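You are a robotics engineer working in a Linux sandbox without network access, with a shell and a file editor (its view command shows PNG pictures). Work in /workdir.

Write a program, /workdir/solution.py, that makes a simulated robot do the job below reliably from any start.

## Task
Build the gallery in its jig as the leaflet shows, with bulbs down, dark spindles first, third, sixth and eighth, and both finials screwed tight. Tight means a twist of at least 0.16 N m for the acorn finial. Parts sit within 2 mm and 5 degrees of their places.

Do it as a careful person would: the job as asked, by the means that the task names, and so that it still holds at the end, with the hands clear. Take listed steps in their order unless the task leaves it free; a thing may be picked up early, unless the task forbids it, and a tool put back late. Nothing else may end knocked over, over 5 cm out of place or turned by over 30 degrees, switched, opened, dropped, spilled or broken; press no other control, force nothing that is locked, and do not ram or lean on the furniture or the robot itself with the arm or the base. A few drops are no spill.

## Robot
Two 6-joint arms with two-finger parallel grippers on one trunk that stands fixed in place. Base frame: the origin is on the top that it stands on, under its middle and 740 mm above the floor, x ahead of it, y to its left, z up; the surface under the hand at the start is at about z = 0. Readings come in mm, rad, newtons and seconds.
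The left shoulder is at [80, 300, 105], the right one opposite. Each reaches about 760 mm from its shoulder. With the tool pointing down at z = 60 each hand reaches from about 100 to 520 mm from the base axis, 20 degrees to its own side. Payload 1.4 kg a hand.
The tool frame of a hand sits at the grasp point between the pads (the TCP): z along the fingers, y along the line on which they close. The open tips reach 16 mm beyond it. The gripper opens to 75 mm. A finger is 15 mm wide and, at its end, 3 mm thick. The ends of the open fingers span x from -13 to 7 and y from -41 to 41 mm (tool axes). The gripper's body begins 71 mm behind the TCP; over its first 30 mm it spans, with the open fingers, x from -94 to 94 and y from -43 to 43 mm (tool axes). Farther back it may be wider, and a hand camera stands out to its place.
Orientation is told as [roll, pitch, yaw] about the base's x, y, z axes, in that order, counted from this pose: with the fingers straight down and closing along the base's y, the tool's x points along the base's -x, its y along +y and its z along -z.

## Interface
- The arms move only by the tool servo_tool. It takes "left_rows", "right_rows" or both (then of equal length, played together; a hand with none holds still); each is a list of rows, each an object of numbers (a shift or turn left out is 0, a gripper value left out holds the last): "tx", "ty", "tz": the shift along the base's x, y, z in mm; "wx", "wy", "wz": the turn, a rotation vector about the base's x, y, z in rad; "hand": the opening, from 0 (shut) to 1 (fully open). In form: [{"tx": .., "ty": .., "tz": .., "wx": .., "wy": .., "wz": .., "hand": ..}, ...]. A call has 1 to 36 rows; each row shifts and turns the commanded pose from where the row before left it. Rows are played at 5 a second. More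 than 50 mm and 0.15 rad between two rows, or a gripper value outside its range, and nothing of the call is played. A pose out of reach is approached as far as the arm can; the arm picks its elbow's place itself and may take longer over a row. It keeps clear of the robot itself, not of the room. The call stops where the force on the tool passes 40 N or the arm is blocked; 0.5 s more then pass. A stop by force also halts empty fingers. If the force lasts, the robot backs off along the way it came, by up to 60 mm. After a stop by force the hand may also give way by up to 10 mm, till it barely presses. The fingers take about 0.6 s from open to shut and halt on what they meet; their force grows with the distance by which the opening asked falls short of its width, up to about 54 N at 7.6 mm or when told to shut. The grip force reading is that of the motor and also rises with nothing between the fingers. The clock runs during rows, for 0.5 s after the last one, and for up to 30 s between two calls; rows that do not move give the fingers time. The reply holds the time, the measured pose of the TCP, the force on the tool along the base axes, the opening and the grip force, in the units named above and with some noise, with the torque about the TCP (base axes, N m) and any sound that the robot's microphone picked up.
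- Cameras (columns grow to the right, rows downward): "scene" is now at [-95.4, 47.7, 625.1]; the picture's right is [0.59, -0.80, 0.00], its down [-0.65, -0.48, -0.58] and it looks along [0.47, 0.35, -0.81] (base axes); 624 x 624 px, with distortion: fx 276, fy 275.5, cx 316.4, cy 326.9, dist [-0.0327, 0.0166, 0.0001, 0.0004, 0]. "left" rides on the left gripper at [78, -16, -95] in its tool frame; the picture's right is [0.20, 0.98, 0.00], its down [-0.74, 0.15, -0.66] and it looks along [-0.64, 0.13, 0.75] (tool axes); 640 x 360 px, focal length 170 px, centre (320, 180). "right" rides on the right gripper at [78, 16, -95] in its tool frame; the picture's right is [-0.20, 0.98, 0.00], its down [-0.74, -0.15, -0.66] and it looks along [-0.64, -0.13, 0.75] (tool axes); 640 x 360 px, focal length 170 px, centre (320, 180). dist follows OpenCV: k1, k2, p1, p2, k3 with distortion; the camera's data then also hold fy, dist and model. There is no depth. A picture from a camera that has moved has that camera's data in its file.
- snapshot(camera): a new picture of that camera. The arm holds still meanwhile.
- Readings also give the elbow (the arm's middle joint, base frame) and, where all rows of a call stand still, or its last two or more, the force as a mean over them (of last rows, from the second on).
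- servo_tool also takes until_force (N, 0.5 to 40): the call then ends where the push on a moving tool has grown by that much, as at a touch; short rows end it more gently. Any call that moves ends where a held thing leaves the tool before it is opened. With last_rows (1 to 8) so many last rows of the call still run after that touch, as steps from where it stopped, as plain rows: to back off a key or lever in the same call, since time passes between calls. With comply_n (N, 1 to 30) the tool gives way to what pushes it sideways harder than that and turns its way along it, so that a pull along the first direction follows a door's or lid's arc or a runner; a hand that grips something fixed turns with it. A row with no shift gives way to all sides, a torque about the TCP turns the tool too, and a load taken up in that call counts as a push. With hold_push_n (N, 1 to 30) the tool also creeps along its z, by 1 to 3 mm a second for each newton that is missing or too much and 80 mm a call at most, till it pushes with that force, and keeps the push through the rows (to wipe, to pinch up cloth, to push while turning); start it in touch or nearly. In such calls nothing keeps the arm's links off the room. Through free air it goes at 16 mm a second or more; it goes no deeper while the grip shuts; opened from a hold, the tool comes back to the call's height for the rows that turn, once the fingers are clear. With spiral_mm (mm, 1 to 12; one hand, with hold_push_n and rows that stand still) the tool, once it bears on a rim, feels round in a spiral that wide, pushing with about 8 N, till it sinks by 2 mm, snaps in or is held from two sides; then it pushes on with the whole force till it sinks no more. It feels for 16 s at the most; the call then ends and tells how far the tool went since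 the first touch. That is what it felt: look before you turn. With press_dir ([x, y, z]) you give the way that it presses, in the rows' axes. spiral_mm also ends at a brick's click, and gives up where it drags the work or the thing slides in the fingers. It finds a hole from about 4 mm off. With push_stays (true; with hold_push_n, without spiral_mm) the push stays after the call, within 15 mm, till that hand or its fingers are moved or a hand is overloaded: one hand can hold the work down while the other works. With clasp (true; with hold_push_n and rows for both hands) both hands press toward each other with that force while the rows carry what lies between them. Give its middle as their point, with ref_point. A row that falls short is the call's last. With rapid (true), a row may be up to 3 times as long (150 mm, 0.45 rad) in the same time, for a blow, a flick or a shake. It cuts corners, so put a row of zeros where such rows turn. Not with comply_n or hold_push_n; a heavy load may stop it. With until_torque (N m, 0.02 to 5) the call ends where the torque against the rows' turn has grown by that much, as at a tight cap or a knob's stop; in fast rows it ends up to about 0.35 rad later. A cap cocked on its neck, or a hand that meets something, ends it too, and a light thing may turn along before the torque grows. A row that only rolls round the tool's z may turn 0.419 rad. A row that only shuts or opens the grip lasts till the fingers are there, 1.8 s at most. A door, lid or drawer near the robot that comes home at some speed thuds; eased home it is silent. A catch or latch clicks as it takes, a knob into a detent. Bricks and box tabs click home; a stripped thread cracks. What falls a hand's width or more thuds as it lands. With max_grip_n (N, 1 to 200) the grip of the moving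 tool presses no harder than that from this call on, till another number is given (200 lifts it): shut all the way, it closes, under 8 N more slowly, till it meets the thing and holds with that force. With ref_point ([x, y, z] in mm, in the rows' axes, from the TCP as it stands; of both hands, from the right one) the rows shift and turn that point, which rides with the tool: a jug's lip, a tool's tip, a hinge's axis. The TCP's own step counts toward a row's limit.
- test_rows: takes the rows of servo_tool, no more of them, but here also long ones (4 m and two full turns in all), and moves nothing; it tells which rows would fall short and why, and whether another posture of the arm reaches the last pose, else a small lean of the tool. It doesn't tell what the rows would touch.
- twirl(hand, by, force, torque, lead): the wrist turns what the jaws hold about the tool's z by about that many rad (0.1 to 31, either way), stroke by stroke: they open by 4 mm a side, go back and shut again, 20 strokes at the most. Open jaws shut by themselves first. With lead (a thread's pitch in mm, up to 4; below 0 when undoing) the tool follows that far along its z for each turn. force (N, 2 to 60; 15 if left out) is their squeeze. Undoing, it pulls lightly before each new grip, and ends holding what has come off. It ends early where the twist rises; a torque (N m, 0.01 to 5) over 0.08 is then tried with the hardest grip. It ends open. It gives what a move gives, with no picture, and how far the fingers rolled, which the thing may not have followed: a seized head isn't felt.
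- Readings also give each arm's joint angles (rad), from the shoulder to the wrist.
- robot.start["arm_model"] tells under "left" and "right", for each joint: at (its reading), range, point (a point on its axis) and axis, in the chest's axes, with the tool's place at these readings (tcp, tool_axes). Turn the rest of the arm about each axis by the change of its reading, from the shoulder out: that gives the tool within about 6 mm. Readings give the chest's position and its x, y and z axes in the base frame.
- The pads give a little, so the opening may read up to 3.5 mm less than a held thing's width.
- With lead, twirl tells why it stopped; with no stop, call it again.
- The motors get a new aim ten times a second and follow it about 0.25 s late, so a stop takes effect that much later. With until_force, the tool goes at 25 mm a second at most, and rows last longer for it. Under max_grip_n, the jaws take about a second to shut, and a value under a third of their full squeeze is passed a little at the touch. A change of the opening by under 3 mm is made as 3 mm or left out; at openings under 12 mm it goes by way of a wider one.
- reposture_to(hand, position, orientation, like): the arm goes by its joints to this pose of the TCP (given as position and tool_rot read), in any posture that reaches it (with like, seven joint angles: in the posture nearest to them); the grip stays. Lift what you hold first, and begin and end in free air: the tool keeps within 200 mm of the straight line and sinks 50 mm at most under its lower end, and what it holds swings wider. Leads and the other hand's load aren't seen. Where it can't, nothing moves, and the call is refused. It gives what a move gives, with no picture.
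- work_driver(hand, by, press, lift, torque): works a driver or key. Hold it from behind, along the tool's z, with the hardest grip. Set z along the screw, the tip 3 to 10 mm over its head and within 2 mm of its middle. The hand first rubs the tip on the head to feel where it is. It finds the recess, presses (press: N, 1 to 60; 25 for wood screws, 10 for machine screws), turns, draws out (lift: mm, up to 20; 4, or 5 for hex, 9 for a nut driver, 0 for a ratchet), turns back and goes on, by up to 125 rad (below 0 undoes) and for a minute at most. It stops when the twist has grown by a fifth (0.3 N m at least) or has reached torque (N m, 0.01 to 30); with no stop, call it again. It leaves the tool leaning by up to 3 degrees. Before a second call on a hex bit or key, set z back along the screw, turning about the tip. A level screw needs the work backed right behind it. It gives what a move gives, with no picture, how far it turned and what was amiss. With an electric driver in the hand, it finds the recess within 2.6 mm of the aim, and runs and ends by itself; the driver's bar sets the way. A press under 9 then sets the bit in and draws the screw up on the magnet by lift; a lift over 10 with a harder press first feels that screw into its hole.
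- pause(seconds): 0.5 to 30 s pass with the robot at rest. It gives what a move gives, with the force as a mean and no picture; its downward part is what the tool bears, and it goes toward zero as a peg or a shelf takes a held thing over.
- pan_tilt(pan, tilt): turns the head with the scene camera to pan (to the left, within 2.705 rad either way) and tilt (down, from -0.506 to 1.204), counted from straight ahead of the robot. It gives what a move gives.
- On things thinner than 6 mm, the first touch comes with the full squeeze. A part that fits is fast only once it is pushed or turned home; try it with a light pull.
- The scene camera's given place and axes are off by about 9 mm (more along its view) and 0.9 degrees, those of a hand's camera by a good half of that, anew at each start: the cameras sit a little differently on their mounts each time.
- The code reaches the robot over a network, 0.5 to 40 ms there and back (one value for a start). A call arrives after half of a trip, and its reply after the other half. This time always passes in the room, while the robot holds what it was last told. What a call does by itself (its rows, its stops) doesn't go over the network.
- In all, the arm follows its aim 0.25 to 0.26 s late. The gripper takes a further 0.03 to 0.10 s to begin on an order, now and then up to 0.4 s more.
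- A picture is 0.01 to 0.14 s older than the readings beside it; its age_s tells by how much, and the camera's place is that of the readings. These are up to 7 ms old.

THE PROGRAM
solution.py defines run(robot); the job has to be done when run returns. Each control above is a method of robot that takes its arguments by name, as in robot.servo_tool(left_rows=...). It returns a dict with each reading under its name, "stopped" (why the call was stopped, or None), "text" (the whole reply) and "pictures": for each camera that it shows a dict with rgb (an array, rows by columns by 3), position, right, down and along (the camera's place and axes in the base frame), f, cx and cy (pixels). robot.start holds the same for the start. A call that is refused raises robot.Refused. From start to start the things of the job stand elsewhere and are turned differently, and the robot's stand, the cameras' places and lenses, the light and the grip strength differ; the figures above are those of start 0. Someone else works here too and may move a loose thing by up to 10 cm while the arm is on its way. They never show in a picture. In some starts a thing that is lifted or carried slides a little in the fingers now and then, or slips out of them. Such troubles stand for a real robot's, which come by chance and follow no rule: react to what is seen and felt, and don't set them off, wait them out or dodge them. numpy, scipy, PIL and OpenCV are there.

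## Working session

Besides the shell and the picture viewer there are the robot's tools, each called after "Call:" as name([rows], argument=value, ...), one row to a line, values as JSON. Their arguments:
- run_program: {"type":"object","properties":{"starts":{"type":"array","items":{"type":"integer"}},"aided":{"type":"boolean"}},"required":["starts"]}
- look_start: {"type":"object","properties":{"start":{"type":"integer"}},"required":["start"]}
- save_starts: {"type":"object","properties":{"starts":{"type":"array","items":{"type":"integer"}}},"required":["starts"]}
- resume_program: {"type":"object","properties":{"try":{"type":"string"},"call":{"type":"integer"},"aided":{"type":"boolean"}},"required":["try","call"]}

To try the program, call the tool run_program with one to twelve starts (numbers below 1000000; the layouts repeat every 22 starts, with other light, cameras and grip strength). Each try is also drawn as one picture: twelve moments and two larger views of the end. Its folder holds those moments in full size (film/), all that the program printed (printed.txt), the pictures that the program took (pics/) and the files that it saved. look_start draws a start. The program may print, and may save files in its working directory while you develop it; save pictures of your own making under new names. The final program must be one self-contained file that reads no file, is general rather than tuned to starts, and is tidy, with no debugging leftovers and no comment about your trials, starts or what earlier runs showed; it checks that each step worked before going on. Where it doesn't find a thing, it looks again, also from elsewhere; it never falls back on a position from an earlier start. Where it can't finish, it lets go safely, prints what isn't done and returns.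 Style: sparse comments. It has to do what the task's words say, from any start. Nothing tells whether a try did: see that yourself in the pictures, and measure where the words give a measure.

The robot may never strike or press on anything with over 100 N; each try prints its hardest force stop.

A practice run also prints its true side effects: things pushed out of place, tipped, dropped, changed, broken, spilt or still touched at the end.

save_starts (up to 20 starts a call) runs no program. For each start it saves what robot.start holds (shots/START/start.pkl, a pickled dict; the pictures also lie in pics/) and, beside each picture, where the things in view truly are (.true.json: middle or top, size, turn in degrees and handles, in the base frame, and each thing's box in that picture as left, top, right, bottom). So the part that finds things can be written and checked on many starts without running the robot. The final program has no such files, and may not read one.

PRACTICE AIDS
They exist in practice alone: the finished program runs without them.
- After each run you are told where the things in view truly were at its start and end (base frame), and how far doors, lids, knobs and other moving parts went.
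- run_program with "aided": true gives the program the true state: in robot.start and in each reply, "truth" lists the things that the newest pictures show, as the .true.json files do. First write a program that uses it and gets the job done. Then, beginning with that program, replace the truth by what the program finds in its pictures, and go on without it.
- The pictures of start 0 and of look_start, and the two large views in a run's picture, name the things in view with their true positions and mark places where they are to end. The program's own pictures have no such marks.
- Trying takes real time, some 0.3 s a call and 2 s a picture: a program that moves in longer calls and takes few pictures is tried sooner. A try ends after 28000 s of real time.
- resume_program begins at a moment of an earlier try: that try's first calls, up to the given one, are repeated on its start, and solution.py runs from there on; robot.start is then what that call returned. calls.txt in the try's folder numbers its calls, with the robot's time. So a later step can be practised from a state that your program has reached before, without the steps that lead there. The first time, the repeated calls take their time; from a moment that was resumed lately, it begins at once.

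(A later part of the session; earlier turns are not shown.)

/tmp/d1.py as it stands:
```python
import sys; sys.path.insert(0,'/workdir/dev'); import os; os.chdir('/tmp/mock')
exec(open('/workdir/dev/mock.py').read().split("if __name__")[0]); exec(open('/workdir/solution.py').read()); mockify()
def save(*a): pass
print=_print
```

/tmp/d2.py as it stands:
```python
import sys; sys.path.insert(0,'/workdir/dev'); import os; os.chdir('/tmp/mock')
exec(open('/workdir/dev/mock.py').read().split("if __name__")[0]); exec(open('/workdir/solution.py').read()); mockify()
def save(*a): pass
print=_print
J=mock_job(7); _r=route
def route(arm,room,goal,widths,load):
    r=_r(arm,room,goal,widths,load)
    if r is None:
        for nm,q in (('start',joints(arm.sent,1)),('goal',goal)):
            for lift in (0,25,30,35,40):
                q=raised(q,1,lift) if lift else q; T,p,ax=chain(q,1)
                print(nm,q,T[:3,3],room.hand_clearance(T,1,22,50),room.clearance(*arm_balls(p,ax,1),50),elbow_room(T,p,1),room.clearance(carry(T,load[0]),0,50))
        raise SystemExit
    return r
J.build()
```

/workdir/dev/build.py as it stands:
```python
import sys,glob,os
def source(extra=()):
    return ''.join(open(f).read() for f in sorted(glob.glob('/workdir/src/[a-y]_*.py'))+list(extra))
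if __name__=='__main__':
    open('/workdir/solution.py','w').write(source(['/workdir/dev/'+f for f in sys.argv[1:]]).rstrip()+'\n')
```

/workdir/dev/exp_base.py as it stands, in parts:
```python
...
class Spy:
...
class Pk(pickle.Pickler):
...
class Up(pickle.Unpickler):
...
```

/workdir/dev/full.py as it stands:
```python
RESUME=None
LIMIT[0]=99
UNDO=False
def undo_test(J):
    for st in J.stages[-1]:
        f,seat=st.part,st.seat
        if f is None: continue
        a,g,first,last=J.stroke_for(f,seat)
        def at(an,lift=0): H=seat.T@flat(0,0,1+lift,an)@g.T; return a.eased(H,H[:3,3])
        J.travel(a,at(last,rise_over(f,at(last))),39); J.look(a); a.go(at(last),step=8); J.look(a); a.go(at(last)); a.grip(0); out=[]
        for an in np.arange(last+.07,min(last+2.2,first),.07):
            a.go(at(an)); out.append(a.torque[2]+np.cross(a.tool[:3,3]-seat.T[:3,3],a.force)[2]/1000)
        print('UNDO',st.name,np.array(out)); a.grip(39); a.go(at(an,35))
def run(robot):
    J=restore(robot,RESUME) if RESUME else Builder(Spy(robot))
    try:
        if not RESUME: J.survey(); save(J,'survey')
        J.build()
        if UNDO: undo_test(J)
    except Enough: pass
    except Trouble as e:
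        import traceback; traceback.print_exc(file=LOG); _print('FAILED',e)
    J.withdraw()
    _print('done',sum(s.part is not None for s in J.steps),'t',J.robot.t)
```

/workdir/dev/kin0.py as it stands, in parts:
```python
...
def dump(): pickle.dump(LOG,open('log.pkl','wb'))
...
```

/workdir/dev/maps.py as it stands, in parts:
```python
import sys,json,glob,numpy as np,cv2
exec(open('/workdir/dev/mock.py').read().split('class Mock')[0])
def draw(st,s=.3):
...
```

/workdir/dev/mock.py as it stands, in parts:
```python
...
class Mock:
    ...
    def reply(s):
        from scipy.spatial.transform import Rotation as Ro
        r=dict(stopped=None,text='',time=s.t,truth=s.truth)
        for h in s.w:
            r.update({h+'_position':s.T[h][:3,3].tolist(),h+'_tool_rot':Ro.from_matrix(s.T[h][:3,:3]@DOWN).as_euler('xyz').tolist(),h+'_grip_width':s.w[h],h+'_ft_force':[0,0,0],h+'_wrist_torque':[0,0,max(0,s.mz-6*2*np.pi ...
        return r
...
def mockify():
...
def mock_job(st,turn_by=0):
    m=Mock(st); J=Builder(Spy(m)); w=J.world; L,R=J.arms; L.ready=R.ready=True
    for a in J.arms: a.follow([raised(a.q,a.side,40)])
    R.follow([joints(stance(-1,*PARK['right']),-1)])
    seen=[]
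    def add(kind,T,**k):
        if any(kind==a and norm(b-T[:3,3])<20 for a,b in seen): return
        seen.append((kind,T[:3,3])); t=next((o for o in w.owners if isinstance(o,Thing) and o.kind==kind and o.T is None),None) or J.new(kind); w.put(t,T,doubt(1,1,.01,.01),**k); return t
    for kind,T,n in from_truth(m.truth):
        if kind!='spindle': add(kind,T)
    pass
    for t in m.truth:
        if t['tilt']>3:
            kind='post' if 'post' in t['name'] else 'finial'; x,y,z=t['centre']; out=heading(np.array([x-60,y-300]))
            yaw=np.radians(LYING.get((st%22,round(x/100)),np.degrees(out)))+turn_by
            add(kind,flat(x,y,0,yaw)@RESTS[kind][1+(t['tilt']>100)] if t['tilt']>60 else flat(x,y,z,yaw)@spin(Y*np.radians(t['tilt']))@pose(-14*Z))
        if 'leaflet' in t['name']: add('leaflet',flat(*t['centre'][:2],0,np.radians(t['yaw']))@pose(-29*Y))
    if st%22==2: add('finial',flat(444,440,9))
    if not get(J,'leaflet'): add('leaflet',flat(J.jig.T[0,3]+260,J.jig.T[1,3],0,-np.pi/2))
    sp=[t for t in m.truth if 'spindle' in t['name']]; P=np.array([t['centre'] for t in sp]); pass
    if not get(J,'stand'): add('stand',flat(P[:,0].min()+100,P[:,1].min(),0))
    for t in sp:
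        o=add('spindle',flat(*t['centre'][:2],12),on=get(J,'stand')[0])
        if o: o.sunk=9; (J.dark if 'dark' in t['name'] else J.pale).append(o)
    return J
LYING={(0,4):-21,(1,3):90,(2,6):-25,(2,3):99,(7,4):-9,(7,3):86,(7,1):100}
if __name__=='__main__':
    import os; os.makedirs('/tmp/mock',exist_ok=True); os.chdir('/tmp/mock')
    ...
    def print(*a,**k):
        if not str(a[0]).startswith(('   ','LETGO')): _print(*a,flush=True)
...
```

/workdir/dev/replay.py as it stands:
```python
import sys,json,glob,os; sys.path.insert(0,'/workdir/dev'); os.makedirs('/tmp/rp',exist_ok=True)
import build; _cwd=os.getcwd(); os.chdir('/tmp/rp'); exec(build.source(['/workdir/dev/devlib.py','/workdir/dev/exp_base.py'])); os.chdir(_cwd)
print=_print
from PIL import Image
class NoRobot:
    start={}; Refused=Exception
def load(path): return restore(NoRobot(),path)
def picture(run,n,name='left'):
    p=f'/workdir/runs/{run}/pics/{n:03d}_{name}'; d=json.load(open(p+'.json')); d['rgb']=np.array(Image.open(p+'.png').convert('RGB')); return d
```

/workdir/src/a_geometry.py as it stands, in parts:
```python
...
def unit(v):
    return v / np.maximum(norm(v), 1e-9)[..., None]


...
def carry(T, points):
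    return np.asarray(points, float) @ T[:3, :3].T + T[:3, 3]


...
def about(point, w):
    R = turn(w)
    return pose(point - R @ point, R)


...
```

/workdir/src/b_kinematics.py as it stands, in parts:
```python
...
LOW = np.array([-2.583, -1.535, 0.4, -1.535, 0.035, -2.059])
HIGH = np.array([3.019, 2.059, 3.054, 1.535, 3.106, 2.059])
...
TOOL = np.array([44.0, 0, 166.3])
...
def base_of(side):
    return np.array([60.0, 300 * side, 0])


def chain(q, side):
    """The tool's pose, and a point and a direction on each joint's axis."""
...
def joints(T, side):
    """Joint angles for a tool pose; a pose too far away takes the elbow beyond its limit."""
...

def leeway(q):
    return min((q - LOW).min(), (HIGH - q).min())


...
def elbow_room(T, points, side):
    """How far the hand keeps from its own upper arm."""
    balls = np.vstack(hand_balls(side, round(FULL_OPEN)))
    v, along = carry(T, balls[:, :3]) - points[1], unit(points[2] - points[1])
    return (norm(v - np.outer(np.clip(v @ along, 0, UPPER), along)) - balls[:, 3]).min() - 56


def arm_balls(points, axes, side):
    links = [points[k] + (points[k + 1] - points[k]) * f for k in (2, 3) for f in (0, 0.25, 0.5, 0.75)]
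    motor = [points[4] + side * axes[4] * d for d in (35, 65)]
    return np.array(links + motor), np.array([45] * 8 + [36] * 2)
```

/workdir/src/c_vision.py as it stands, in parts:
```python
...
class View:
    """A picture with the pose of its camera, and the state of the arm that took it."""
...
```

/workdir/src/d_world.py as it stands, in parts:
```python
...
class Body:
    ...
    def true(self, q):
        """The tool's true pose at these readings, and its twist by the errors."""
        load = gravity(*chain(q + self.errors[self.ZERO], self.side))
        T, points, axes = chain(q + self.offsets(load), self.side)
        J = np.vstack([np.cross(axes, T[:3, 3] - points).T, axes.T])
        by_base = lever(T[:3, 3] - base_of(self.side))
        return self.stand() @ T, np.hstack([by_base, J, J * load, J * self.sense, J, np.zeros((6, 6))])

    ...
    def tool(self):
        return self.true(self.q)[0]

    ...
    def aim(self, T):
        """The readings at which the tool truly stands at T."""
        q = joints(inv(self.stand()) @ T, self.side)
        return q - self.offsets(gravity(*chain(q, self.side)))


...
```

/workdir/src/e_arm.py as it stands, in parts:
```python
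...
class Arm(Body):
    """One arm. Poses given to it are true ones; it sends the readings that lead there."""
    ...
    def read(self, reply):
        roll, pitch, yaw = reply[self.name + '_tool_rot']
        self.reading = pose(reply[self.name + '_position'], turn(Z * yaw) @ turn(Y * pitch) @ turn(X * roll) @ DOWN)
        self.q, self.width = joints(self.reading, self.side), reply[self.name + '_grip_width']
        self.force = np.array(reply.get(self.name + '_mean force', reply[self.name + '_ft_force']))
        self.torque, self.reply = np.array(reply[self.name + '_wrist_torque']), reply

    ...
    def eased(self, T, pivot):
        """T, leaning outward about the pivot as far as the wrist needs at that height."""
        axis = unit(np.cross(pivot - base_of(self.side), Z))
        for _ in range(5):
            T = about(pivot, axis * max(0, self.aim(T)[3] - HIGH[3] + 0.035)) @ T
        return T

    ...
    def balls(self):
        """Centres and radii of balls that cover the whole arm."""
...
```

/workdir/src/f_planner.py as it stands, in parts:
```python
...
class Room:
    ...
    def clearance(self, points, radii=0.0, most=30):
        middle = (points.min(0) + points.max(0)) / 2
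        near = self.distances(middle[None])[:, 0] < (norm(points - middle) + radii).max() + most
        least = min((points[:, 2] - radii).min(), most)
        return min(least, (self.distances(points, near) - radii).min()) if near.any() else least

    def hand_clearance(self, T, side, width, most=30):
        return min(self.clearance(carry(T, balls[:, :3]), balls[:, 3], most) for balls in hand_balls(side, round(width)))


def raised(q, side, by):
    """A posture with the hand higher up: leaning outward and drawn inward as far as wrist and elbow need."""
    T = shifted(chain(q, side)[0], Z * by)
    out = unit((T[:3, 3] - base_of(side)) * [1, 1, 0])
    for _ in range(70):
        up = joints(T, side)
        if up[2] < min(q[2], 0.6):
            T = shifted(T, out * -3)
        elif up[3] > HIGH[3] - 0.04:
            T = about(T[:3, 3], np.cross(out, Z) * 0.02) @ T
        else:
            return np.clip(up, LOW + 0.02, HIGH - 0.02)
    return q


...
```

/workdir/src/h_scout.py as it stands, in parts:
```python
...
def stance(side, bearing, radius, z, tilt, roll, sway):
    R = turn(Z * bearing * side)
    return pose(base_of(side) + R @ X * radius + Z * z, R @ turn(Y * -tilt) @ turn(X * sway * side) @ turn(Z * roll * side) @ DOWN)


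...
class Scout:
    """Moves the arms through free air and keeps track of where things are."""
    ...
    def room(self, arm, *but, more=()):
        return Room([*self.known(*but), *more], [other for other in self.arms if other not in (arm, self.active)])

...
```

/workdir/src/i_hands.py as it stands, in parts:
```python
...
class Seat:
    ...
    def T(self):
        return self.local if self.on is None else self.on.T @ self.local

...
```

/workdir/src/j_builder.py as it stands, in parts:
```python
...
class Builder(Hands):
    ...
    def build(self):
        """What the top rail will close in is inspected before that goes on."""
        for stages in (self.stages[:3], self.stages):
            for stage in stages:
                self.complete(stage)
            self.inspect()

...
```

```bash
cd /workdir; sed -i 's/flat(444,440,9)/flat(536,428,9)/' dev/mock.py; python dev/mock.py 1 2 > /tmp/mock_a.txt & python dev/mock.py 17 7 > /tmp/mock_b.txt; wait; grep -hE "=====|^time|Trying|Error|Trouble|MOCK|STOP|STROKE" /tmp/mock_[ab].txt | cut -c1-150 | awk '/=====/{printf "\n"} {printf "%s ; ", $0}' | sed 's/PLAN//g; s/STROKE//g' | cut -c1-420; sed -i 's/^UNDO=False/UNDO=True/' dev/full.py; python dev/build.py devlib.py exp_base.py full.py
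```

```text
===== 1 ;  left tilt 10 span 3.15 ;  left tilt 0 span 4.05 ; time 806 calls 578 looks 104 ; 
===== 2 ;  left tilt 40 span 1.95 ;  finial [586. 518.  12.] lean 109 left tilt 130 cost 4.5 z [ 0.41  0.03 -0.91] yz 0.24 STOP [367. 332.  23.] [0. 1. 0.] 1.9s ;  left tilt 0 span 4.05 ; time 839 calls 614 looks 115 ; 
===== 17 ;  left tilt 40 span 1.95 ;  left tilt 0 span 4.05 ; time 804 calls 595 looks 111 ; 
===== 7 ; Trying again: there is no free way for the arm. ; Trying again: there is no free way for the arm. ;  finial [433. 727.  12.] lean 109 left tilt -120 cost 3.0 z [ 0.23  0.19 -0.96] yz -0.24 STOP [ 18. 659.  14.] [1. 0. 0.] 1.8s ;  left tilt 0 span 4.05 ;  finial [327. 823.  12.] lean 109 left tilt 140 cost 4.5 z [ 0.2   0.5  -0.84] yz -0.24 STOP [ 46. 659.  14.] [-1.  0.  0.] 1.2s ;  left tilt 0 span 3.60 ; 
```

```bash
cd /workdir; cat /tmp/d1.py > /tmp/d2.py; cat >> /tmp/d2.py <<'E'
J=mock_job(7); _t=Scout.travel
def tr(s,arm,T,width=None):
    q=arm.aim(T)
    if leeway(q)<=0: _print('GOAL',q,T[:3,3],T[:3,2],LOW,HIGH); raise SystemExit
    return _t(s,arm,T,width)
Scout.travel=tr
J.build()
E
python /tmp/d2.py | tail -2
```

```text
PLAN post [102. 831.  12.] lean 90 left tilt -50 cost 2.9 z [-0.11  0.63 -0.77] yz 0.00 direct 0.1s
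GOAL [1.79 0.28 2.57 1.88 2.71 0.85] [183.46 222.57 173.08] [0.98 0.21 0.01] [-2.58 -1.53  0.4  -1.53  0.04 -2.06] [3.02 2.06 3.05 1.53 3.11 2.06]
```

```bash
cd /workdir; python - <<'E'
import sys; sys.path.insert(0,'dev'); from ed import sub
sub('src/b_kinematics.py','''def leeway(q):''','''def outward(T, side):
    """The level direction from the arm's base to its wrist."""
    return unit((T[:3, 3] - T[:3, :3] @ TOOL - base_of(side)) * [1, 1, 0])


def leeway(q):''')
sub('src/e_arm.py','''        axis = unit(np.cross(pivot - base_of(self.side), Z))
        for _ in range(5):
            T = about(pivot, axis * max(0, self.aim(T)[3] - HIGH[3] + 0.035)) @ T''','''        for _ in range(5):
            T = about(pivot, np.cross(outward(T, self.side), Z) * max(0, self.aim(T)[3] - HIGH[3] + 0.035)) @ T''')
sub('src/f_planner.py','''    out = unit((T[:3, 3] - base_of(side)) * [1, 1, 0])
    for _ in range(70):
        up = joints(T, side)
''','''    for _ in range(70):
        up, out = joints(T, side), outward(T, side)
''')
E
python dev/build.py devlib.py exp_base.py full.py; python dev/mock.py 0 1 2 3 4 6 11 > /tmp/mock_a.txt & python dev/mock.py 7 12 16 17 18 20 10 > /tmp/mock_b.txt; wait; grep -hE "=====|^time|Trying|Error|Trouble|MOCK" /tmp/mock_[ab].txt | cut -c1-150 | awk '/=====/{printf "\n"} {printf "%s ; ", $0}' | cut -c1-420
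```

```text
===== 0 ; time 816 calls 580 looks 106 ; 
===== 1 ; time 806 calls 578 looks 104 ; 
===== 2 ; time 839 calls 614 looks 115 ; 
===== 3 ; time 788 calls 564 looks 102 ; 
===== 4 ; time 801 calls 577 looks 104 ; 
===== 6 ; time 825 calls 593 looks 108 ; 
===== 11 ; time 813 calls 619 looks 115 ; 
===== 7 ; time 859 calls 603 looks 110 ; 
===== 12 ; time 784 calls 574 looks 107 ; 
===== 16 ; time 793 calls 567 looks 102 ; 
===== 17 ; time 804 calls 595 looks 111 ; 
===== 18 ; time 817 calls 578 looks 106 ; 
===== 20 ; time 821 calls 583 looks 106 ; 
===== 10 ; time 802 calls 577 looks 104 ; 
```

Call:
run_program(starts=[47,46])

```text
start 47: the program ran to its end; ended at 1224 s after 893 calls; force stops 0; side effects: none; picture: runs/027_start47/film.png
truly, at the start (base frame, mm): gallery jig middle [235.0, 330.0, 18.0], turned -90.0 degrees; gallery foot rail middle [235.0, 550.0, 62.0], turned 0.0 degrees; gallery top rail middle [235.0, 625.0, 17.0], turned 0.0 degrees; end post middle [106.0, 746.0, 39.0], turned -26.0 degrees; end post middle [205.0, 762.0, 39.0], turned -96.0 degrees; dark spindle middle [148.0, 89.0, 51.0], turned -90.0 degrees; dark spindle middle [203.0, 88.0, 51.0], turned -90.0 degrees; dark spindle middle [258.0, 88.0, 51.0], turned -90.0 degrees; dark spindle middle [313.0, 88.0, 51.0], turned -90.0 degrees; pale spindle middle [147.0, 14.0, 51.0], turned -90.0 degrees; pale spindle middle [202.0, 13.0, 51.0], turned -90.0 degrees; pale spindle middle [257.0, 13.0, 51.0], turned -90.0 degrees; pale spindle middle [312.0, 13.0, 51.0], turned -90.0 degrees; acorn finial middle [349.0, 750.0, 25.0], turned -46.0 degrees; acorn finial middle [388.0, 677.0, 25.0], turned 133.0 degrees; gallery leaflet middle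 [525.0, 330.0, 133.0], turned -90.0 degrees
truly, at the end (base frame, mm): gallery jig middle [235.0, 330.0, 18.0], turned -90.0 degrees; gallery foot rail middle [235.0, 330.0, 79.0], turned 90.0 degrees; gallery top rail middle [235.0, 330.0, 114.0], turned 90.0 degrees; end post middle [235.0, 457.0, 76.0], turned -50.0 degrees; end post middle [234.0, 203.0, 76.0], turned 140.0 degrees; dark spindle middle [235.0, 428.0, 76.0], turned 59.0 degrees; dark spindle middle [235.0, 372.0, 76.0], turned 28.0 degrees; dark spindle middle [235.0, 288.0, 76.0], turned -47.0 degrees; dark spindle middle [235.0, 232.0, 76.0], turned -58.0 degrees; pale spindle middle [235.0, 400.0, 76.0], turned 73.0 degrees; pale spindle middle [235.0, 344.0, 76.0], turned -31.0 degrees; pale spindle middle [235.0, 316.0, 76.0], turned -46.0 degrees; pale spindle middle [235.0, 260.0, 76.0], turned -48.0 degrees; acorn finial middle [235.0, 203.0, 138.0], turned 62.0 degrees; acorn finial middle [235.0, 457.0, 138.0], turned -22.0 degrees; left gallery parts board middle [235.0, 645.0, 5.0], turned -90.0 degrees
truly, parts that move: vice jaw slides from 0 (shut) to 80 (open) mm: -0 at the start, -0 to -0 on the way, -0 at the end; vice screw bar turns from 0 (shut) to 200 (open) degrees: -0 at the start, -0 to -0 on the way, -0 at the end
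FAILED the arm was stopped on its way
done 14 t 1223.6

start 46: the program ran to its end; ended at 356 s after 213 calls; force stops 0; side effects: none; picture: runs/027_start46/film.png
truly, at the start (base frame, mm): gallery jig middle [389.0, 101.0, 18.0], turned 169.0 degrees; gallery foot rail middle [385.0, 300.0, 62.0], turned 0.0 degrees; gallery top rail middle [385.0, 375.0, 17.0], turned 0.0 degrees; end post middle [176.0, 456.0, 30.0], turned -148.0 degrees; end post middle [310.0, 575.0, 11.0], turned -171.0 degrees; dark spindle middle [276.0, -150.0, 51.0], turned -90.0 degrees; dark spindle middle [331.0, -150.0, 51.0], turned -90.0 degrees; dark spindle middle [386.0, -151.0, 51.0], turned -90.0 degrees; dark spindle middle [441.0, -151.0, 51.0], turned -90.0 degrees; pale spindle middle [275.0, -225.0, 51.0], turned -90.0 degrees; pale spindle middle [330.0, -225.0, 51.0], turned -90.0 degrees; pale spindle middle [385.0, -226.0, 51.0], turned -90.0 degrees; pale spindle middle [440.0, -226.0, 51.0], turned -90.0 degrees; acorn finial middle [584.0, 519.0, 12.0], turned -111.0 degrees; right gallery parts board middle [375.0, -226.0, 11.0], turned -90.0 degrees; left gallery parts board middle [385.0, 395.0, 5.0], turned -90.0 degrees
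truly, at the end (base frame, mm): gallery jig middle [389.0, 101.0, 18.0], turned 169.0 degrees; gallery foot rail middle [389.0, 101.0, 79.0], turned -11.0 degrees; gallery top rail middle [385.0, 375.0, 17.0], turned 0.0 degrees; end post middle [176.0, 456.0, 30.0], turned -148.0 degrees; end post middle [310.0, 575.0, 11.0], turned -171.0 degrees; dark spindle middle [485.0, 82.0, 76.0], turned -58.0 degrees; dark spindle middle [430.0, 93.0, 76.0], turned -57.0 degrees; dark spindle middle [386.0, -151.0, 51.0], turned -90.0 degrees; dark spindle middle [441.0, -151.0, 51.0], turned -90.0 degrees; pale spindle middle [458.0, 87.0, 76.0], turned -41.0 degrees; pale spindle middle [344.0, -271.0, 20.0], turned 44.0 degrees; pale spindle middle [385.0, -226.0, 51.0], turned -90.0 degrees; pale spindle middle [440.0, -226.0, 51.0], turned -90.0 degrees; acorn finial middle [584.0, 519.0, 12.0], turned -111.0 degrees; acorn finial middle [540.0, 430.0, 25.0], turned -11.0 degrees; right gallery parts board middle [375.0, -226.0, 11.0], turned -90.0 degrees
FAILED there is no free way for the arm
done 4 t 356.1
```

```bash
cd /workdir; grep -vE "^  (look|also)|^    press|^   screw|^PICK|^PLAN" runs/027_start47/log.txt | cut -c1-220 | grep -v CHECKPOINT | tail -45; grep -c also runs/027_start47/log.txt
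```

```text
LETGO foot rail left 0.3 [0.24 0.78 0.  ] match 0.93
LETGO spindle left -1.6 [ 0.28 -0.6   0.  ] match 0.87
LETGO spindle left -1.1 [ 0.46 -0.35  0.01] match 0.79
LETGO spindle left -0.8 [ 0.39 -0.25  0.01] match 0.79
LETGO spindle left -0.9 [0.56 0.73 0.02] match 0.84
LETGO spindle left -0.2 [0.09 0.06 0.02] match 0.88
LETGO spindle left -1.8 [ 0.17 -0.96  0.01] match 0.87
LETGO spindle left -2.3 [0.18 0.32 0.02] match 0.85
LETGO spindle left -1.1 [ 0.28 -0.47  0.  ] match 0.91
LETGO post left -1.6 [0.61 0.17 0.01] match 0.80
LETGO post left -0.5 [ 0. -0.  0.] match 0.69
INSPECT fl 0.5 0.6 | s1 0.5 -0.4 | s2 0.6 -0.7 | s3 0.3 -0.9 | s4 0.2 -0.6 | s5 0.4 -0.5 | s6 0.5 -1.0 | s7 0.4 -0.7 | s8 0.2 -0.4 | e1 0.3 0.9 | e2 0.5 0.1 | tl - | f1 - | f2 -
LETGO top rail left -1.5 [0.64 0.8  0.  ] match 0.82
LETGO finial left -0.3 [0.14 0.25 0.  ] match 0.83
STROKE left tilt 0 span 4.05
LETGO finial left -0.3 [0.45 0.43 0.  ] match 0.88
STROKE left tilt 10 span 2.70
  [892] left hand out of reach, approached as far as the arm can: row 6 (row 6: joint 4 at its end (1 is at the shoulder); short by 5.0 mm and 0.035 rad)
Traceback (most recent call last):
  File "solution.py", line 2033, in run
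    J.build()
    ~~~~~~~^^
  File "solution.py", line 1867, in build
    self.inspect()
    ~~~~~~~~~~~~^^
  File "solution.py", line 1998, in dev_ins
    _ins(s); print('INSPECT',' | '.join('%s %s'%(x.name[0]+x.name[-1],'-' if x.part is None else '%.1f %.1f'%x.seat.misfit(x.part)[:2]) for x in s.steps))
    ~~~~^^^
  File "solution.py", line 1855, in inspect
    self.peek(arm, carry(self.foot.T, (x, 0, 50)), [aside], 150)
    ~~~~~~~~~^^^^^^^^^^^^^^^^^^^^^^^^^^^^^^^^^^^^^^^^^^^^^^^^^^^
  File "solution.py", line 1307, in peek
    if leeway(arm.aim(H)) > 0.06 and room.hand_clearance(H, arm.side, FULL_OPEN) > 20 and self.try_travel(arm, H, FULL_OPEN):
                                                                                          ~~~~~~~~~~~~~~~^^^^^^^^^^^^^^^^^^^
  File "solution.py", line 1277, in try_travel
    raise Trouble('the arm was stopped on its way')
<run_path>.Trouble: the arm was stopped on its way
36
```

```bash
cd /workdir; sed -n '/CHECKPOINT foot/,$p' runs/027_start46/log.txt | cut -c1-190 | grep -vE "^  File|^    [a-z].*\(|^    [~^]" | tail -75
```

```text
CHECKPOINT foot rail call 90 t 228
PLAN spindle [ 267. -153.   51.] lean 1 left tilt 40 cost 0.7 z [ 0.32 -0.57 -0.76] yz -0.00 direct 0.1s
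  look 20 [94] t233 [-0.6 -1.4  0.4 -3.2 -1.9  0.3] ji59 st91 sp99 sp82 sp88 sp94 sp85 sp94 sp84 sp91 le83 
  look 21 [96] t234 [ 0.1 -0.   0.4 -0.2 -1.1  1.3] ji46 st91 sp95 sp92 sp74 sp97 sp95 sp95 sp92 sp90 le68 
  look 22 [104] t244 [ 0.2 -0.6  0.4  0.4 -2.7 -1.1] ji98 fo100 st99 *sp96 sp80 sp92 le50 [-1.1 -0.3 -0.6  2.1 -3.1 -1.8]
  look 23 [106] t246 [-0.3 -0.2  0.6 -0.6 -0.6 -0.8] ji99 fo95 st99 *sp98 sp79 sp93 le48 [-0.  -0.1 -0.2  1.  -6.  -0.7]
    press [109] to z 110.2 miss [2.6 0.6 1.4 0.5 0.1 7.4] F [-3.  2. -1.] w 12.5
    press [110] to z 105.1 miss [ 2.7  0.6  1.9  1.9 -0.5  8.8] F [-0. -1.  3.] w 12.5
    press [111] to z 101.7 miss [  4.2  -1.1   4.9  -6.4 -14.1   7.6] F [-1. -0.  8.] w 12.5
    press [112] to z 107.6 miss [  4.1  -1.    0.9  -4.7 -10.5   7.7] F [-4.  2. -2.] w 12.5
  look 24 [115] t255 [ 0.4 -0.4  0.5 -1.  -3.2 -0.1] ji96 fo89 st98 sp91 sp83 sp87 le57 
LETGO spindle left 0.9 [0.32 0.12 0.  ] match 0.91
CHECKPOINT spindle 8 call 115 t 255
PLAN spindle [ 267. -227.   51.] lean 0 left tilt 50 cost 1.0 z [ 0.19 -0.74 -0.64] yz -0.00 direct 0.0s
  look 25 [119] t262 [-0.8 -0.8  1.4 -2.6 -0.2 -0.1] st91 sp99 sp90 sp83 sp87 sp87 sp76 sp86 
  look 26 [122] t264 [ 0.4 -0.   0.3  0.6  0.1  1.4] st89 sp92 sp74 sp78 sp92 sp90 sp77 sp87 
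  look 27 [131] t276 [ 0.4  0.2  0.6 -0.7 -1.   1.5] ji91 fo95 st98 *sp91 sp89 sp95 sp72 sp95 le53 bo63 [ -0.6  -0.2  -0.5   1.1 -10.4  -1.3]
  look 28 [133] t277 [ 0.1  0.2 -0.  -0.1  0.9  1.2] ji98 fo93 st98 *sp92 sp85 sp77 sp96 le51 bo88 [-0.1 -0.  -0.1 -1.8 -7.3  1.9]
    press [136] to z 107.4 miss [  4.4  -1.4   4.5  -7.1 -13.9   5.2] F [1. 0. 3.] w 12.5
  look 29 [138] t281 [-0.4 -0.2  0.   0.1  0.8 -0.2] ji96 fo95 st98 *sp88 sp74 sp94 sp72 sp95 le49 bo88 [ 1.6  0.4 -1.7 -4.5 33.6  5.7]
    press [144] to z 108.3 miss [ 3.6  0.4  3.4  0.8 -6.4  0. ] F [1. 1. 4.] w 12.5
  look 30 [146] t287 [-0.3 -0.  -0.2  0.7  0.7  0.1] ji96 fo89 st98 *sp79 sp92 sp91 sp65 sp98 le49 bo100 [ 0.8  0.2 -0.9 -2.5 15.9  3. ]
    press [149] to z 108.9 miss [ 1.9 -0.   1.9  0.5  0.5  2.9] F [-2.  1.  1.] w 12.5
  look 31 [151] t291 [-0.5 -0.3 -0.2  0.1  0.8 -0.7] ji95 fo90 st99 *sp84 sp92 sp87 sp73 sp98 le57 bo88 [ -0.3   0.    0.5  -0.4 -13.4   0.5]
    press [154] to z 106.1 miss [ 2.6  0.   3.6 -2.4 -5.9 12.8] F [0. 0. 3.] w 12.5
  look 32 [156] t295 [-0.1  0.   0.1  0.6 -0.5  0.9] ji96 fo92 st93 *sp85 sp71 sp84 sp74 sp95 le48 bo100 [ 0.2  0.  -0.4 -0.5  2.1  0.7]
    press [158] to z 107.5 miss [ 2.6  0.1  1.6 -6.7 -1.2 11.5] F [ 2. -4.  0.] w 12.5
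    press [159] to z 102.8 miss [ 2.5  0.8  3.1 -7.2 -3.7 12.3] F [ 0. -0.  2.] w 12.5
    press [160] to z 108.7 miss [ 3.6  0.1 -0.1 -6.2 -1.8 10.2] F [-3.  0. -3.] w 12.5
    press [161] to z 102.4 miss [ 3.2  0.5  3.3 -8.2 -6.4 10.6] F [ 1. -0.  2.] w 12.5
    press [162] to z 108.5 miss [ 3.1  1.2  0.1 -3.7 -1.5  9.3] F [-3.  2. -2.] w 12.5
    press [163] to z 102.3 miss [ 2.6  1.2  1.6 -0.8 -1.3 12.3] F [-1.  0.  2.] w 12.5
    press [164] to z 99.0 miss [  3.6   0.5   4.3  -4.9 -10.4  12.2] F [-1.  1.  6.] w 12.5
    press [165] to z 104.6 miss [ 3.9 -0.3  1.  -3.7 -7.7 10.1] F [-2.  2. -2.] w 12.5
  look 33 [168] t307 [-0.3 -0.8 -0.1 -1.1 -0.  -3.3] ji100 fo86 st98 sp87 sp90 sp69 sp96 le53 
LETGO spindle left 0.6 [0.28 0.76 0.  ] match 0.87
CHECKPOINT spindle 7 call 168 t 307
PLAN spindle [ 323. -152.   51.] lean 0 left tilt 30 cost 0.4 z [ 0.25 -0.44 -0.86] yz -0.00 direct 0.0s
  look 34 [172] t312 [ 0.3 -0.   0.1 -0.5 -0.5  2.4] ji46 st94 sp97 sp94 sp96 sp97 sp100 sp98 le100 
  look 35 [175] t314 [ 0.2  0.   0.2 -0.3 -0.4  0.5] ji65 st91 sp94 sp95 sp85 sp100 sp95 le96 
  look 36 [184] t325 [ 0.4  0.7  0.   0.9 -0.1  4.9] ji98 fo93 st97 *sp96 sp83 sp90 sp87 sp94 le51 bo100 [-0.5  0.4 -0.4 -3.4 -3.4  2. ]
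  look 37 [186] t326 [ 0.   0.2 -0.1 -0.   0.8  0.5] ji100 fo100 st99 sp79 *sp92 sp81 sp92 sp89 sp95 le54 bo100 [-0.  -0.  -0.   1.7 -5.8 -0.9]
    press [192] to z 110.4 miss [  3.4   1.1   1.5   5.9 -11.1  10.5] F [ 2. -0.  1.] w 12.5
    press [193] to z 104.9 miss [  3.5   1.3   2.6   5.8 -11.2  10.3] F [1. 0. 1.] w 12.5
    press [194] to z 101.9 miss [  3.3   1.3   5.    5.8 -11.2   8. ] F [ 1. -0.  8.] w 12.5
    press [195] to z 107.3 miss [  3.4   0.9   0.7   5.1 -12.5   7.7] F [-3.  2. -4.] w 12.5
  look 38 [198] t337 [-0.5 -0.6  0.   0.   0.3 -4.2] ji98 fo95 st97 sp93 sp79 sp94 sp83 sp90 sp92 sp88 le41 bo100 
LETGO spindle left 0.4 [0.52 0.5  0.  ] match 0.94
CHECKPOINT spindle 6 call 198 t 337
PLAN spindle [ 322. -226.   52.] lean 0 left tilt 50 cost 1.0 z [ 0.38 -0.67 -0.64] yz -0.00 direct 0.0s
  look 39 [202] t344 [ 0.3 -0.8  1.3 -5.3 -1.8  1.2] st98 sp95 sp91 sp87 sp76 sp89 le91 
  look 40 [205] t346 [ 0.3  0.5 -0.3  1.6  0.8  1.5] st90 sp92 sp96 sp84 sp74 sp90 le91 
Trying again: there is no free way for the arm.
Trying again: there is no free way for the arm.
Trying again: there is no free way for the arm.
Trying again: there is no free way for the arm.
Trying again: there is no free way for the arm.
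Traceback (most recent call last):
<run_path>.Trouble: there is no free way for the arm
  [211] stopped: stopped in row 2 (left hand): the force on the tool changed by as much as was asked; the commanded pose now lies on the row's line, as far along as the tool got
```

```bash
cd /workdir; cat >> dev/replay.py <<'E'
def state(run,k):
    u=Up(open(f'/workdir/runs/{run}/st{k:03d}.pk','rb')); u.spy=Spy(NoRobot()); n,(J,png,f,c,T,arm,st)=u.load()
    v=View(dict(rgb=cv2.imdecode(png,1),f=f,cx=c[0]+.35,cy=c[1]+.35,position=T[:3,3],right=T[:3,0],down=T[:3,1],along=T[:3,2]),arm)
    return J,v
def mocked(J):
    exec(open('/workdir/dev/mock.py').read().split("if __name__")[0],globals()); mockify(); m=Mock(0)
    for a in J.arms: m.T[a.name]=a.sent; m.w[a.name]=a.width; a.read(m.reply())
    J.robot._r=m; globals()['save']=lambda *a:None; return m
def explain():
    global route
    _r=route
    def route(arm,room,goal,widths,load):
        r=_r(arm,room,goal,widths,load)
        if r is None:
            for nm,q in (('start',joints(arm.sent,arm.side)),('goal',goal)):
                for lift in (0,25,30,35,40):
                    q=raised(q,arm.side,lift) if lift else q; T=arm.true(q)[0]; _,p,ax=chain(q,arm.side)
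                    print(nm,q,T[:3,3],np.array([room.hand_clearance(T,arm.side,max(widths),50),room.clearance(*arm_balls(p,ax,arm.side),50),elbow_room(T,p,arm.side),room.clearance(carry(T,load[0]),0,50) if load else 0]))
            raise SystemExit
        return r
E
cat > /tmp/d3.py <<'E'
exec(open('/workdir/dev/replay.py').read())
J,v=state('027_start46',39); print(J.arms[0].errors.reshape(6,6)*[[1,1,1,1e3,1e3,1e3]]*np.c_[[1,1,1,1,1,1]]); print(J.arms[0].errors[6:24].reshape(3,6)*1e3); mocked(J); explain(); J.build()
E
python /tmp/d3.py 2>&1 | tail -24; sed -n '890,893p' runs/027_start47/calls.txt; grep -E "screw" runs/027_start47/log.txt | awk '$5<24.5' | cut -c1-120
```

```text
   screw [506] budget 23.87 az 7.49 twist 0.000 prev excess 0.000 z 0.80 lift -0.5 [0 0 0] 27
   screw [507] budget 23.59 az 7.21 twist 0.000 prev excess 0.000 z 0.75 lift -0.7 [0 0 0] 27
   screw [508] budget 23.31 az 6.93 twist 0.000 prev excess 0.000 z 0.71 lift -0.8 [0 0 0] 27
   screw [509] budget 23.03 az 6.65 twist 0.000 prev excess 0.000 z 0.67 lift -1.0 [0 0 0] 27
   screw [510] budget 22.75 az 6.37 twist 0.000 prev excess 0.000 z 0.62 lift -1.1 [0 0 0] 27
   screw [511] budget 22.47 az 6.09 twist 0.000 prev excess 0.000 z 0.58 lift -1.3 [0 0 0] 27
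   screw [512] budget 22.19 az 5.81 twist 0.000 prev excess 0.000 z 0.53 lift -1.5 [0 0 0] 27
   screw [513] budget 21.91 az 5.53 twist 0.000 prev excess 0.000 z 0.49 lift -1.5 [0 0 0] 27
   screw [514] budget 21.63 az 5.25 twist 0.000 prev excess 0.000 z 0.44 lift -1.5 [0 0 0] 27
   screw [515] budget 21.35 az 4.97 twist 0.000 prev excess 0.000 z 0.40 lift -1.5 [0 0 0] 27
   screw [516] budget 21.07 az 4.69 twist 0.000 prev excess 0.000 z 0.35 lift -1.5 [0 0 0] 27
   screw [517] budget 20.79 az 4.41 twist 0.000 prev excess 0.000 z 0.31 lift -1.5 [0 0 0] 27
   screw [518] budget 20.51 az 4.13 twist 0.000 prev excess 0.000 z 0.26 lift -1.5 [0 0 0] 27
   screw [519] budget 20.23 az 3.85 twist 0.000 prev excess 0.000 z 0.22 lift -1.5 [0 0 0] 27
   screw [520] budget 20.10 az 3.72 twist 0.000 prev excess 0.000 z 0.20 lift -1.5 [0 0 0] 27
   screw [525] budget 19.82 az 7.49 twist 0.000 prev excess 0.000 z 0.15 lift -0.5 [0 0 0] 27
   screw [526] budget 19.54 az 7.21 twist 0.000 prev excess 0.000 z 0.11 lift -0.7 [0 0 0] 27
   screw [527] budget 19.26 az 6.93 twist 0.000 prev excess 0.000 z 0.07 lift -0.8 [0 0 0] 27
   screw [528] budget 18.98 az 6.65 twist 0.000 prev excess 0.000 z 0.02 lift -1.0 [0 0 0] 27
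   screw [529] budget 18.70 az 6.37 twist 0.127 prev excess 0.000 z 0.00 lift -1.1 [0 0 0] 27
   screw [530] budget 18.58 az 6.25 twist 0.223 prev excess 0.127 z 0.00 lift -1.3 [0 0 0] 27
   screw [531] budget 18.46 az 6.13 twist 0.319 prev excess 0.223 z 0.00 lift -1.5 [0 0 0] 27
   screw [532] budget 18.34 az 6.01 twist 0.415 prev excess 0.319 z 0.00 lift -1.5 [0 0 0] 27
INSPECT fl 0.8 0.0 | s1 0.0 0.0 | s2 0.0 0.0 | s3 0.0 0.0 | s4 0.0 0.0 | s5 0.0 0.0 | s6 0.5 0.5 | s7 0.3 0.7 | s8 0.4 0.7 | e1 0.0 0.0 | e2 0.0 0.0 | tl 0.0 0.0 | f1 0.0 0.0 | f2 0.0 0.0
890 1217.7 s snapshot
891 1219.3 s servo_tool
892 1221.1 s servo_tool
893 1223.6 s servo_tool
```

```bash
cd /workdir; grep -E "screw" runs/027_start47/log.txt | awk '{b[NR]=$0; v[NR]=$4} END{for(i=1;i<=NR;i++){ e=0; for(j=i;j<=i+13;j++) if (j==NR || v[j+1]>v[j]+20) e=1; if(e) print b[i]}}' | cut -c1-120
cat >> dev/exp_base.py <<'E'
_try=Scout.try_travel
def dev_try(s,a,T,width=None):
    r=_try(s,a,T,width)
    if not r:
        print('   no way to',T[:3,3],T[:3,2],'q',a.aim(T))
        with open('noway%d.pk'%s.robot.n,'wb') as f: Pk(f).dump((s.robot.n,(s,a,T,width)))
    return r
Scout.try_travel=dev_try
_read=Arm.read; QLOG=open('q.txt','w',buffering=1); _play2=Arm.play
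def dev_play2(a,poses,width=None,**k):
    r=_play(a,poses,width,**k)
    if r and 'left_joint angles' in a.reply: QLOG.write(' '.join('%.5f'%x for x in (a.robot.n,a.side,*joints(a.sent,a.side),*a.q,*a.force,*a.torque,*a.sense,*a.reply[a.name+'_joint angles']))+'\n')
    return r
_play3=_play
def _play(a,poses,width=None,**k):
    r=_play3(a,poses,width,**k)
    if r and 'left_joint angles' in a.reply: QLOG.write(' '.join('%.5f'%x for x in (a.robot.n,a.side,*joints(a.sent,a.side),*a.q,*a.force,*a.torque,*a.sense,*a.reply[a.name+'_joint angles']))+'\n')
    return r
E
python - <<'E'
s=open('/workdir/dev/exp_base.py').read()
a=s.index("_read=Arm.read;"); b=s.index("_play3=_play")
open('/workdir/dev/exp_base.py','w').write(s[:a]+"QLOG=open('q.txt','w',buffering=1)\n"+s[b:])
E
sed -i "s#^RESUME=.*#RESUME='/workdir/runs/027_start46/spindle_6.pkl'#; s/^LIMIT\[0\]=.*/LIMIT[0]=9/" dev/full.py; python dev/build.py devlib.py exp_base.py full.py
```

```text
   screw [649] budget 19.86 az 6.07 twist 0.043 prev excess -0.018 z 0.21 lift -0.9 [-4.3 -3.9 -0.2] 26.6
   screw [650] budget 19.58 az 5.79 twist 0.047 prev excess -0.016 z 0.17 lift -1.0 [2.5 2.4 4.2] 26.6
   screw [651] budget 19.30 az 5.51 twist 0.031 prev excess -0.014 z 0.13 lift -0.9 [-4.3 -1.3  2. ] 26.6
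   screw [652] budget 19.02 az 5.23 twist 0.050 prev excess -0.014 z 0.08 lift -0.9 [0.8 3.9 6.3] 26.6
   screw [653] budget 18.74 az 4.95 twist 0.079 prev excess 0.006 z 0.04 lift -0.5 [-4.4 -1.2  0.1] 26.6
   screw [654] budget 18.46 az 4.67 twist 0.081 prev excess 0.019 z 0.00 lift -0.7 [0.8 4.7 4. ] 26.8
   screw [655] budget 18.18 az 4.39 twist 0.072 prev excess 0.015 z 0.00 lift -0.5 [-0.9  2.4  0.6] 26.8
   screw [656] budget 17.90 az 4.11 twist 0.080 prev excess 0.005 z 0.00 lift -0.6 [1.4 5.  3. ] 26.8
   screw [657] budget 17.62 az 3.83 twist 0.121 prev excess 0.016 z 0.00 lift -0.5 [1.2 4.3 0. ] 26.8
   screw [658] budget 17.34 az 3.55 twist 0.237 prev excess 0.058 z 0.00 lift -0.7 [2.7 3.6 0.6] 26.8
   screw [659] budget 17.22 az 3.43 twist 0.353 prev excess 0.175 z 0.00 lift -0.8 [-1.6 -0.9  1.2] 26.6
   screw [665] budget 17.10 az 7.35 twist 0.213 prev excess 0.140 z 0.00 lift -0.5 [1.3 0.7 1.3] 26.2
   screw [666] budget 16.98 az 7.23 twist 0.412 prev excess 0.166 z 0.00 lift -0.6 [-2.2 -3.6  0. ] 26.0
   screw [667] budget 16.86 az 7.11 twist 0.516 prev excess 0.364 z 0.00 lift -0.7 [ 0.9 -1.4 -0.1] 26.0
   screw [865] budget 21.47 az 5.24 twist 0.098 prev excess -0.083 z 0.05 lift -0.5 [ 1.5 -1.8  1.8] 26.4
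   screw [866] budget 21.19 az 4.96 twist 0.119 prev excess 0.030 z 0.01 lift -0.5 [2.2 1.2 0.8] 26.4
   screw [867] budget 20.91 az 4.68 twist 0.106 prev excess 0.056 z 0.00 lift -0.6 [-2.4  4.4  0.6] 26.4
   screw [868] budget 20.63 az 4.40 twist 0.065 prev excess 0.036 z 0.00 lift -0.7 [2.1 1.4 0.7] 26.4
   screw [869] budget 20.35 az 4.12 twist 0.035 prev excess 0.001 z 0.00 lift -0.8 [1.7 0.2 4.6] 26.4
   screw [870] budget 20.07 az 3.84 twist 0.061 prev excess -0.027 z 0.00 lift -0.6 [-1.5  1.7  0. ] 26.2
   screw [871] budget 19.79 az 3.56 twist 0.070 prev excess 0.001 z 0.00 lift -0.8 [-0.5  1.   0.2] 26.2
   screw [872] budget 19.51 az 3.28 twist 0.068 prev excess 0.016 z 0.00 lift -0.9 [0.3 2.  3.4] 26.2
   screw [873] budget 19.23 az 3.00 twist 0.067 prev excess 0.012 z 0.00 lift -0.8 [-1.   1.9 -0.2] 26.2
   screw [874] budget 19.05 az 2.82 twist 0.144 prev excess 0.012 z 0.00 lift -1.0 [1.8 1.3 2.7] 26.2
   screw [880] budget 18.93 az 5.40 twist 0.140 prev excess 0.084 z 0.00 lift -0.5 [ 2.1 -1.7  4.5] 26.8
   screw [881] budget 18.81 az 5.28 twist 0.180 prev excess 0.084 z 0.00 lift -0.3 [-0.7 -0.7 -0.5] 26.8
   screw [882] budget 18.69 az 5.16 twist 0.309 prev excess 0.124 z 0.00 lift -0.5 [-1.2 -0.8  2.1] 26.8
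   screw [883] budget 18.57 az 5.04 twist 0.388 prev excess 0.241 z 0.00 lift -0.5 [1.4 1.7 4.6] 26.8
```

Call:
resume_program(try="027_start46", call=198)

```text
start 46: the program ran to its end; ended at 356 s after 15 calls; force stops 0; side effects: none; picture: runs/028_start46/film.png
truly, at the start (base frame, mm): gallery jig middle [389.0, 101.0, 18.0], turned 169.0 degrees; gallery foot rail middle [385.0, 300.0, 62.0], turned 0.0 degrees; gallery top rail middle [385.0, 375.0, 17.0], turned 0.0 degrees; end post middle [176.0, 456.0, 30.0], turned -148.0 degrees; end post middle [310.0, 575.0, 11.0], turned -171.0 degrees; dark spindle middle [276.0, -150.0, 51.0], turned -90.0 degrees; dark spindle middle [331.0, -150.0, 51.0], turned -90.0 degrees; dark spindle middle [386.0, -151.0, 51.0], turned -90.0 degrees; dark spindle middle [441.0, -151.0, 51.0], turned -90.0 degrees; pale spindle middle [275.0, -225.0, 51.0], turned -90.0 degrees; pale spindle middle [330.0, -225.0, 51.0], turned -90.0 degrees; pale spindle middle [385.0, -226.0, 51.0], turned -90.0 degrees; pale spindle middle [440.0, -226.0, 51.0], turned -90.0 degrees; acorn finial middle [584.0, 519.0, 12.0], turned -111.0 degrees; right gallery parts board middle [375.0, -226.0, 11.0], turned -90.0 degrees; left gallery parts board middle [385.0, 395.0, 5.0], turned -90.0 degrees
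truly, at the end (base frame, mm): gallery jig middle [389.0, 101.0, 18.0], turned 169.0 degrees; gallery foot rail middle [389.0, 101.0, 79.0], turned -11.0 degrees; gallery top rail middle [385.0, 375.0, 17.0], turned 0.0 degrees; end post middle [176.0, 456.0, 30.0], turned -148.0 degrees; end post middle [310.0, 575.0, 11.0], turned -171.0 degrees; dark spindle middle [485.0, 82.0, 76.0], turned -58.0 degrees; dark spindle middle [430.0, 93.0, 76.0], turned -57.0 degrees; dark spindle middle [386.0, -151.0, 51.0], turned -90.0 degrees; dark spindle middle [441.0, -151.0, 51.0], turned -90.0 degrees; pale spindle middle [458.0, 87.0, 76.0], turned -41.0 degrees; pale spindle middle [338.0, -274.0, 20.0], turned 41.0 degrees; pale spindle middle [385.0, -226.0, 51.0], turned -90.0 degrees; pale spindle middle [440.0, -226.0, 51.0], turned -90.0 degrees; acorn finial middle [584.0, 519.0, 12.0], turned -111.0 degrees; acorn finial middle [540.0, 430.0, 25.0], turned -11.0 degrees; right gallery parts board middle [375.0, -226.0, 11.0], turned -90.0 degrees
FAILED there is no free way for the arm
done 4 t 356.5
```

```bash
cd /workdir; ls runs/028_start46/*.pk; grep "no way" runs/028_start46/log.txt | head -3; cat > /tmp/d3.py <<'E'
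exec(open('/workdir/dev/replay.py').read())
f=sorted(glob.glob('/workdir/runs/028_start46/noway*.pk'))[0]
u=Up(open(f,'rb')); u.spy=Spy(NoRobot()); n,(J,a,T,w)=u.load(); mocked(J); explain(); print(a.q,joints(a.sent,1),a.aim(T)); print(_try(J,a,T,w))
E
python /tmp/d3.py 2>&1 | tail -14
```

```text
runs/028_start46/noway210.pk
runs/028_start46/noway212.pk
runs/028_start46/st001.pk
runs/028_start46/st002.pk
   no way to [389.88 101.44 126.66] [ 0.57 -0.5  -0.65] q [ 0.48 -0.12  2.13  0.27  1.39 -0.15]
   no way to [389.88 101.44 126.66] [ 0.57 -0.5  -0.65] q [ 0.48 -0.12  2.13  0.27  1.39 -0.15]
   no way to [ 318.67 -145.04  102.61] [ 0.37 -0.66 -0.65] q [1.04 0.36 1.67 0.22 1.56 0.01]
[1.12 0.61 1.3  0.33 1.63 0.05] [1.12 0.61 1.3  0.33 1.63 0.05] [1.04 0.36 1.67 0.22 1.56 0.01]
True
```

```bash
cd /workdir; cat > /tmp/d3.py <<'E'
exec(open('/workdir/dev/replay.py').read())
f=sorted(glob.glob('/workdir/runs/028_start46/noway*.pk'))[0]
u=Up(open(f,'rb')); u.spy=Spy(NoRobot()); n,(J,a,T,w)=u.load(); explain(); print(J.arms[1].tool[:3,3],J.arms[1].balls()[0].round()); print(_try(J,a,T,w))
E
python /tmp/d3.py 2>&1 | tail -31
```

```text
[ 260.92 -298.31  216.9 ] [[ -31. -301.  345.]
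 [  26. -300.  372.]
 [  83. -300.  400.]
 [ 139. -300.  427.]
 [ 196. -299.  455.]
 [ 204. -299.  438.]
 [ 212. -299.  421.]
 [ 221. -299.  405.]
 [ 260. -299.  403.]
 [ 287. -299.  417.]
 [  80. -300.  105.]
 [  52. -300.  165.]
 [  25. -300.  225.]
 [  -3. -300.  285.]
 [ -31. -301.  345.]
 [ 253. -298.  237.]
 [ 263. -299.  320.]
 [ 182. -298.  280.]
 [ 236. -299.  373.]]
start [1.12 0.61 1.3  0.33 1.63 0.05] [ 317.63 -219.82  103.42] [  8.56  45.34 216.57  14.87]
start [1.12 0.61 1.21 0.43 1.63 0.05] [ 317.51 -220.15  128.42] [  8.21  45.34 213.4   39.7 ]
start [1.12 0.62 1.07 0.55 1.63 0.05] [ 317.36 -220.55  158.41] [  4.67  45.34 208.62  44.47]
start [1.12 0.66 0.86 0.72 1.63 0.05] [ 317.2  -221.04  193.4 ] [  4.08  47.94 201.07  40.83]
start [1.12 0.69 0.64 0.91 1.63 0.05] [ 311.77 -210.79  233.61] [ 12.61  50.   190.38  44.18]
goal [1.04 0.36 1.67 0.22 1.56 0.01] [ 318.66 -145.03  102.61] [ 39.6   50.   219.25  14.  ]
goal [1.04 0.35 1.59 0.31 1.56 0.01] [ 318.55 -145.32  127.61] [ 49.15  50.   216.68  39.  ]
goal [1.04 0.34 1.49 0.43 1.56 0.01] [ 318.41 -145.68  157.6 ] [ 50.    50.   212.93  44.79]
goal [1.04 0.35 1.34 0.57 1.56 0.01] [ 318.26 -146.1   192.6 ] [ 50.    50.   207.51  50.  ]
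goal [1.04 0.39 1.12 0.75 1.56 0.01] [ 318.09 -146.59  232.59] [ 50.    50.   199.49  50.  ]
```

```bash
cd /workdir; cat > /tmp/d3.py <<'E'
exec(open('/workdir/dev/replay.py').read())
for r,z,t in ((200,220,.45),(200,330,.9),(200,400,1.1),(200,450,1.3),(170,450,1.3),(220,500,1.4),(250,450,1.2),(200,520,1.5),(150,380,1.1)):
    T=stance(-1,0,r,z,t,0,0); q=joints(T,-1); _,p,ax=chain(q,-1); print(r,z,t,q,'%.2f'%leeway(q),'elbow',p[2].round(),'wrist',p[4].round(),'cam',carry(T,(78,16,-95)).round(),'%.0f'%elbow_room(T,p,-1))
E
python /tmp/d3.py
```

```text
200 220 0.45 [ 0.   -0.44  1.79  1.34  1.57  0.  ] 0.20 elbow [ -31. -300.  344.] wrist [ 227. -300.  389.] cam [ 148. -284.  272.] 54
200 330 0.9 [ 0.   -0.59  1.55  1.28  1.57  0.  ] 0.25 elbow [ -67. -300.  324.] wrist [ 157. -300.  468.] cam [ 137. -284.  328.] 93
200 400 1.1 [ 0.   -0.56  1.32  1.28  1.57  0.  ] 0.25 elbow [ -59. -300.  329.] wrist [ 132. -300.  515.] cam [ 140. -284.  374.] 113
200 450 1.3 [ 0.   -0.57  1.24  1.18  1.57  0.  ] 0.36 elbow [ -63. -300.  327.] wrist [ 112. -300.  537.] cam [ 148. -284.  400.] 137
170 450 1.3 [ 0.   -0.63  1.21  1.26  1.57  0.  ] 0.28 elbow [ -74. -300.  319.] wrist [  82. -300.  537.] cam [ 118. -284.  400.] 124
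220 500 1.4 [ 0.   -0.43  0.99  1.18  1.57  0.  ] 0.36 elbow [ -30. -300.  345.] wrist [ 124. -300.  572.] cam [ 173. -284.  439.] 144
250 450 1.2 [ 0.   -0.35  1.06  1.24  1.57  0.  ] 0.30 elbow [ -11. -300.  353.] wrist [ 171. -300.  551.] cam [ 193. -284.  412.] 132
200 520 1.5 [ 0.   -0.49  1.    1.13  1.57  0.  ] 0.41 elbow [ -44. -300.  338.] wrist [  97. -300.  576.] cam [ 160. -284.  449.] 152
150 380 1.1 [ 0.   -0.73  1.43  1.34  1.57  0.  ] 0.19 elbow [ -96. -300.  302.] wrist [  82. -300.  495.] cam [  90. -284.  354.] 94
```

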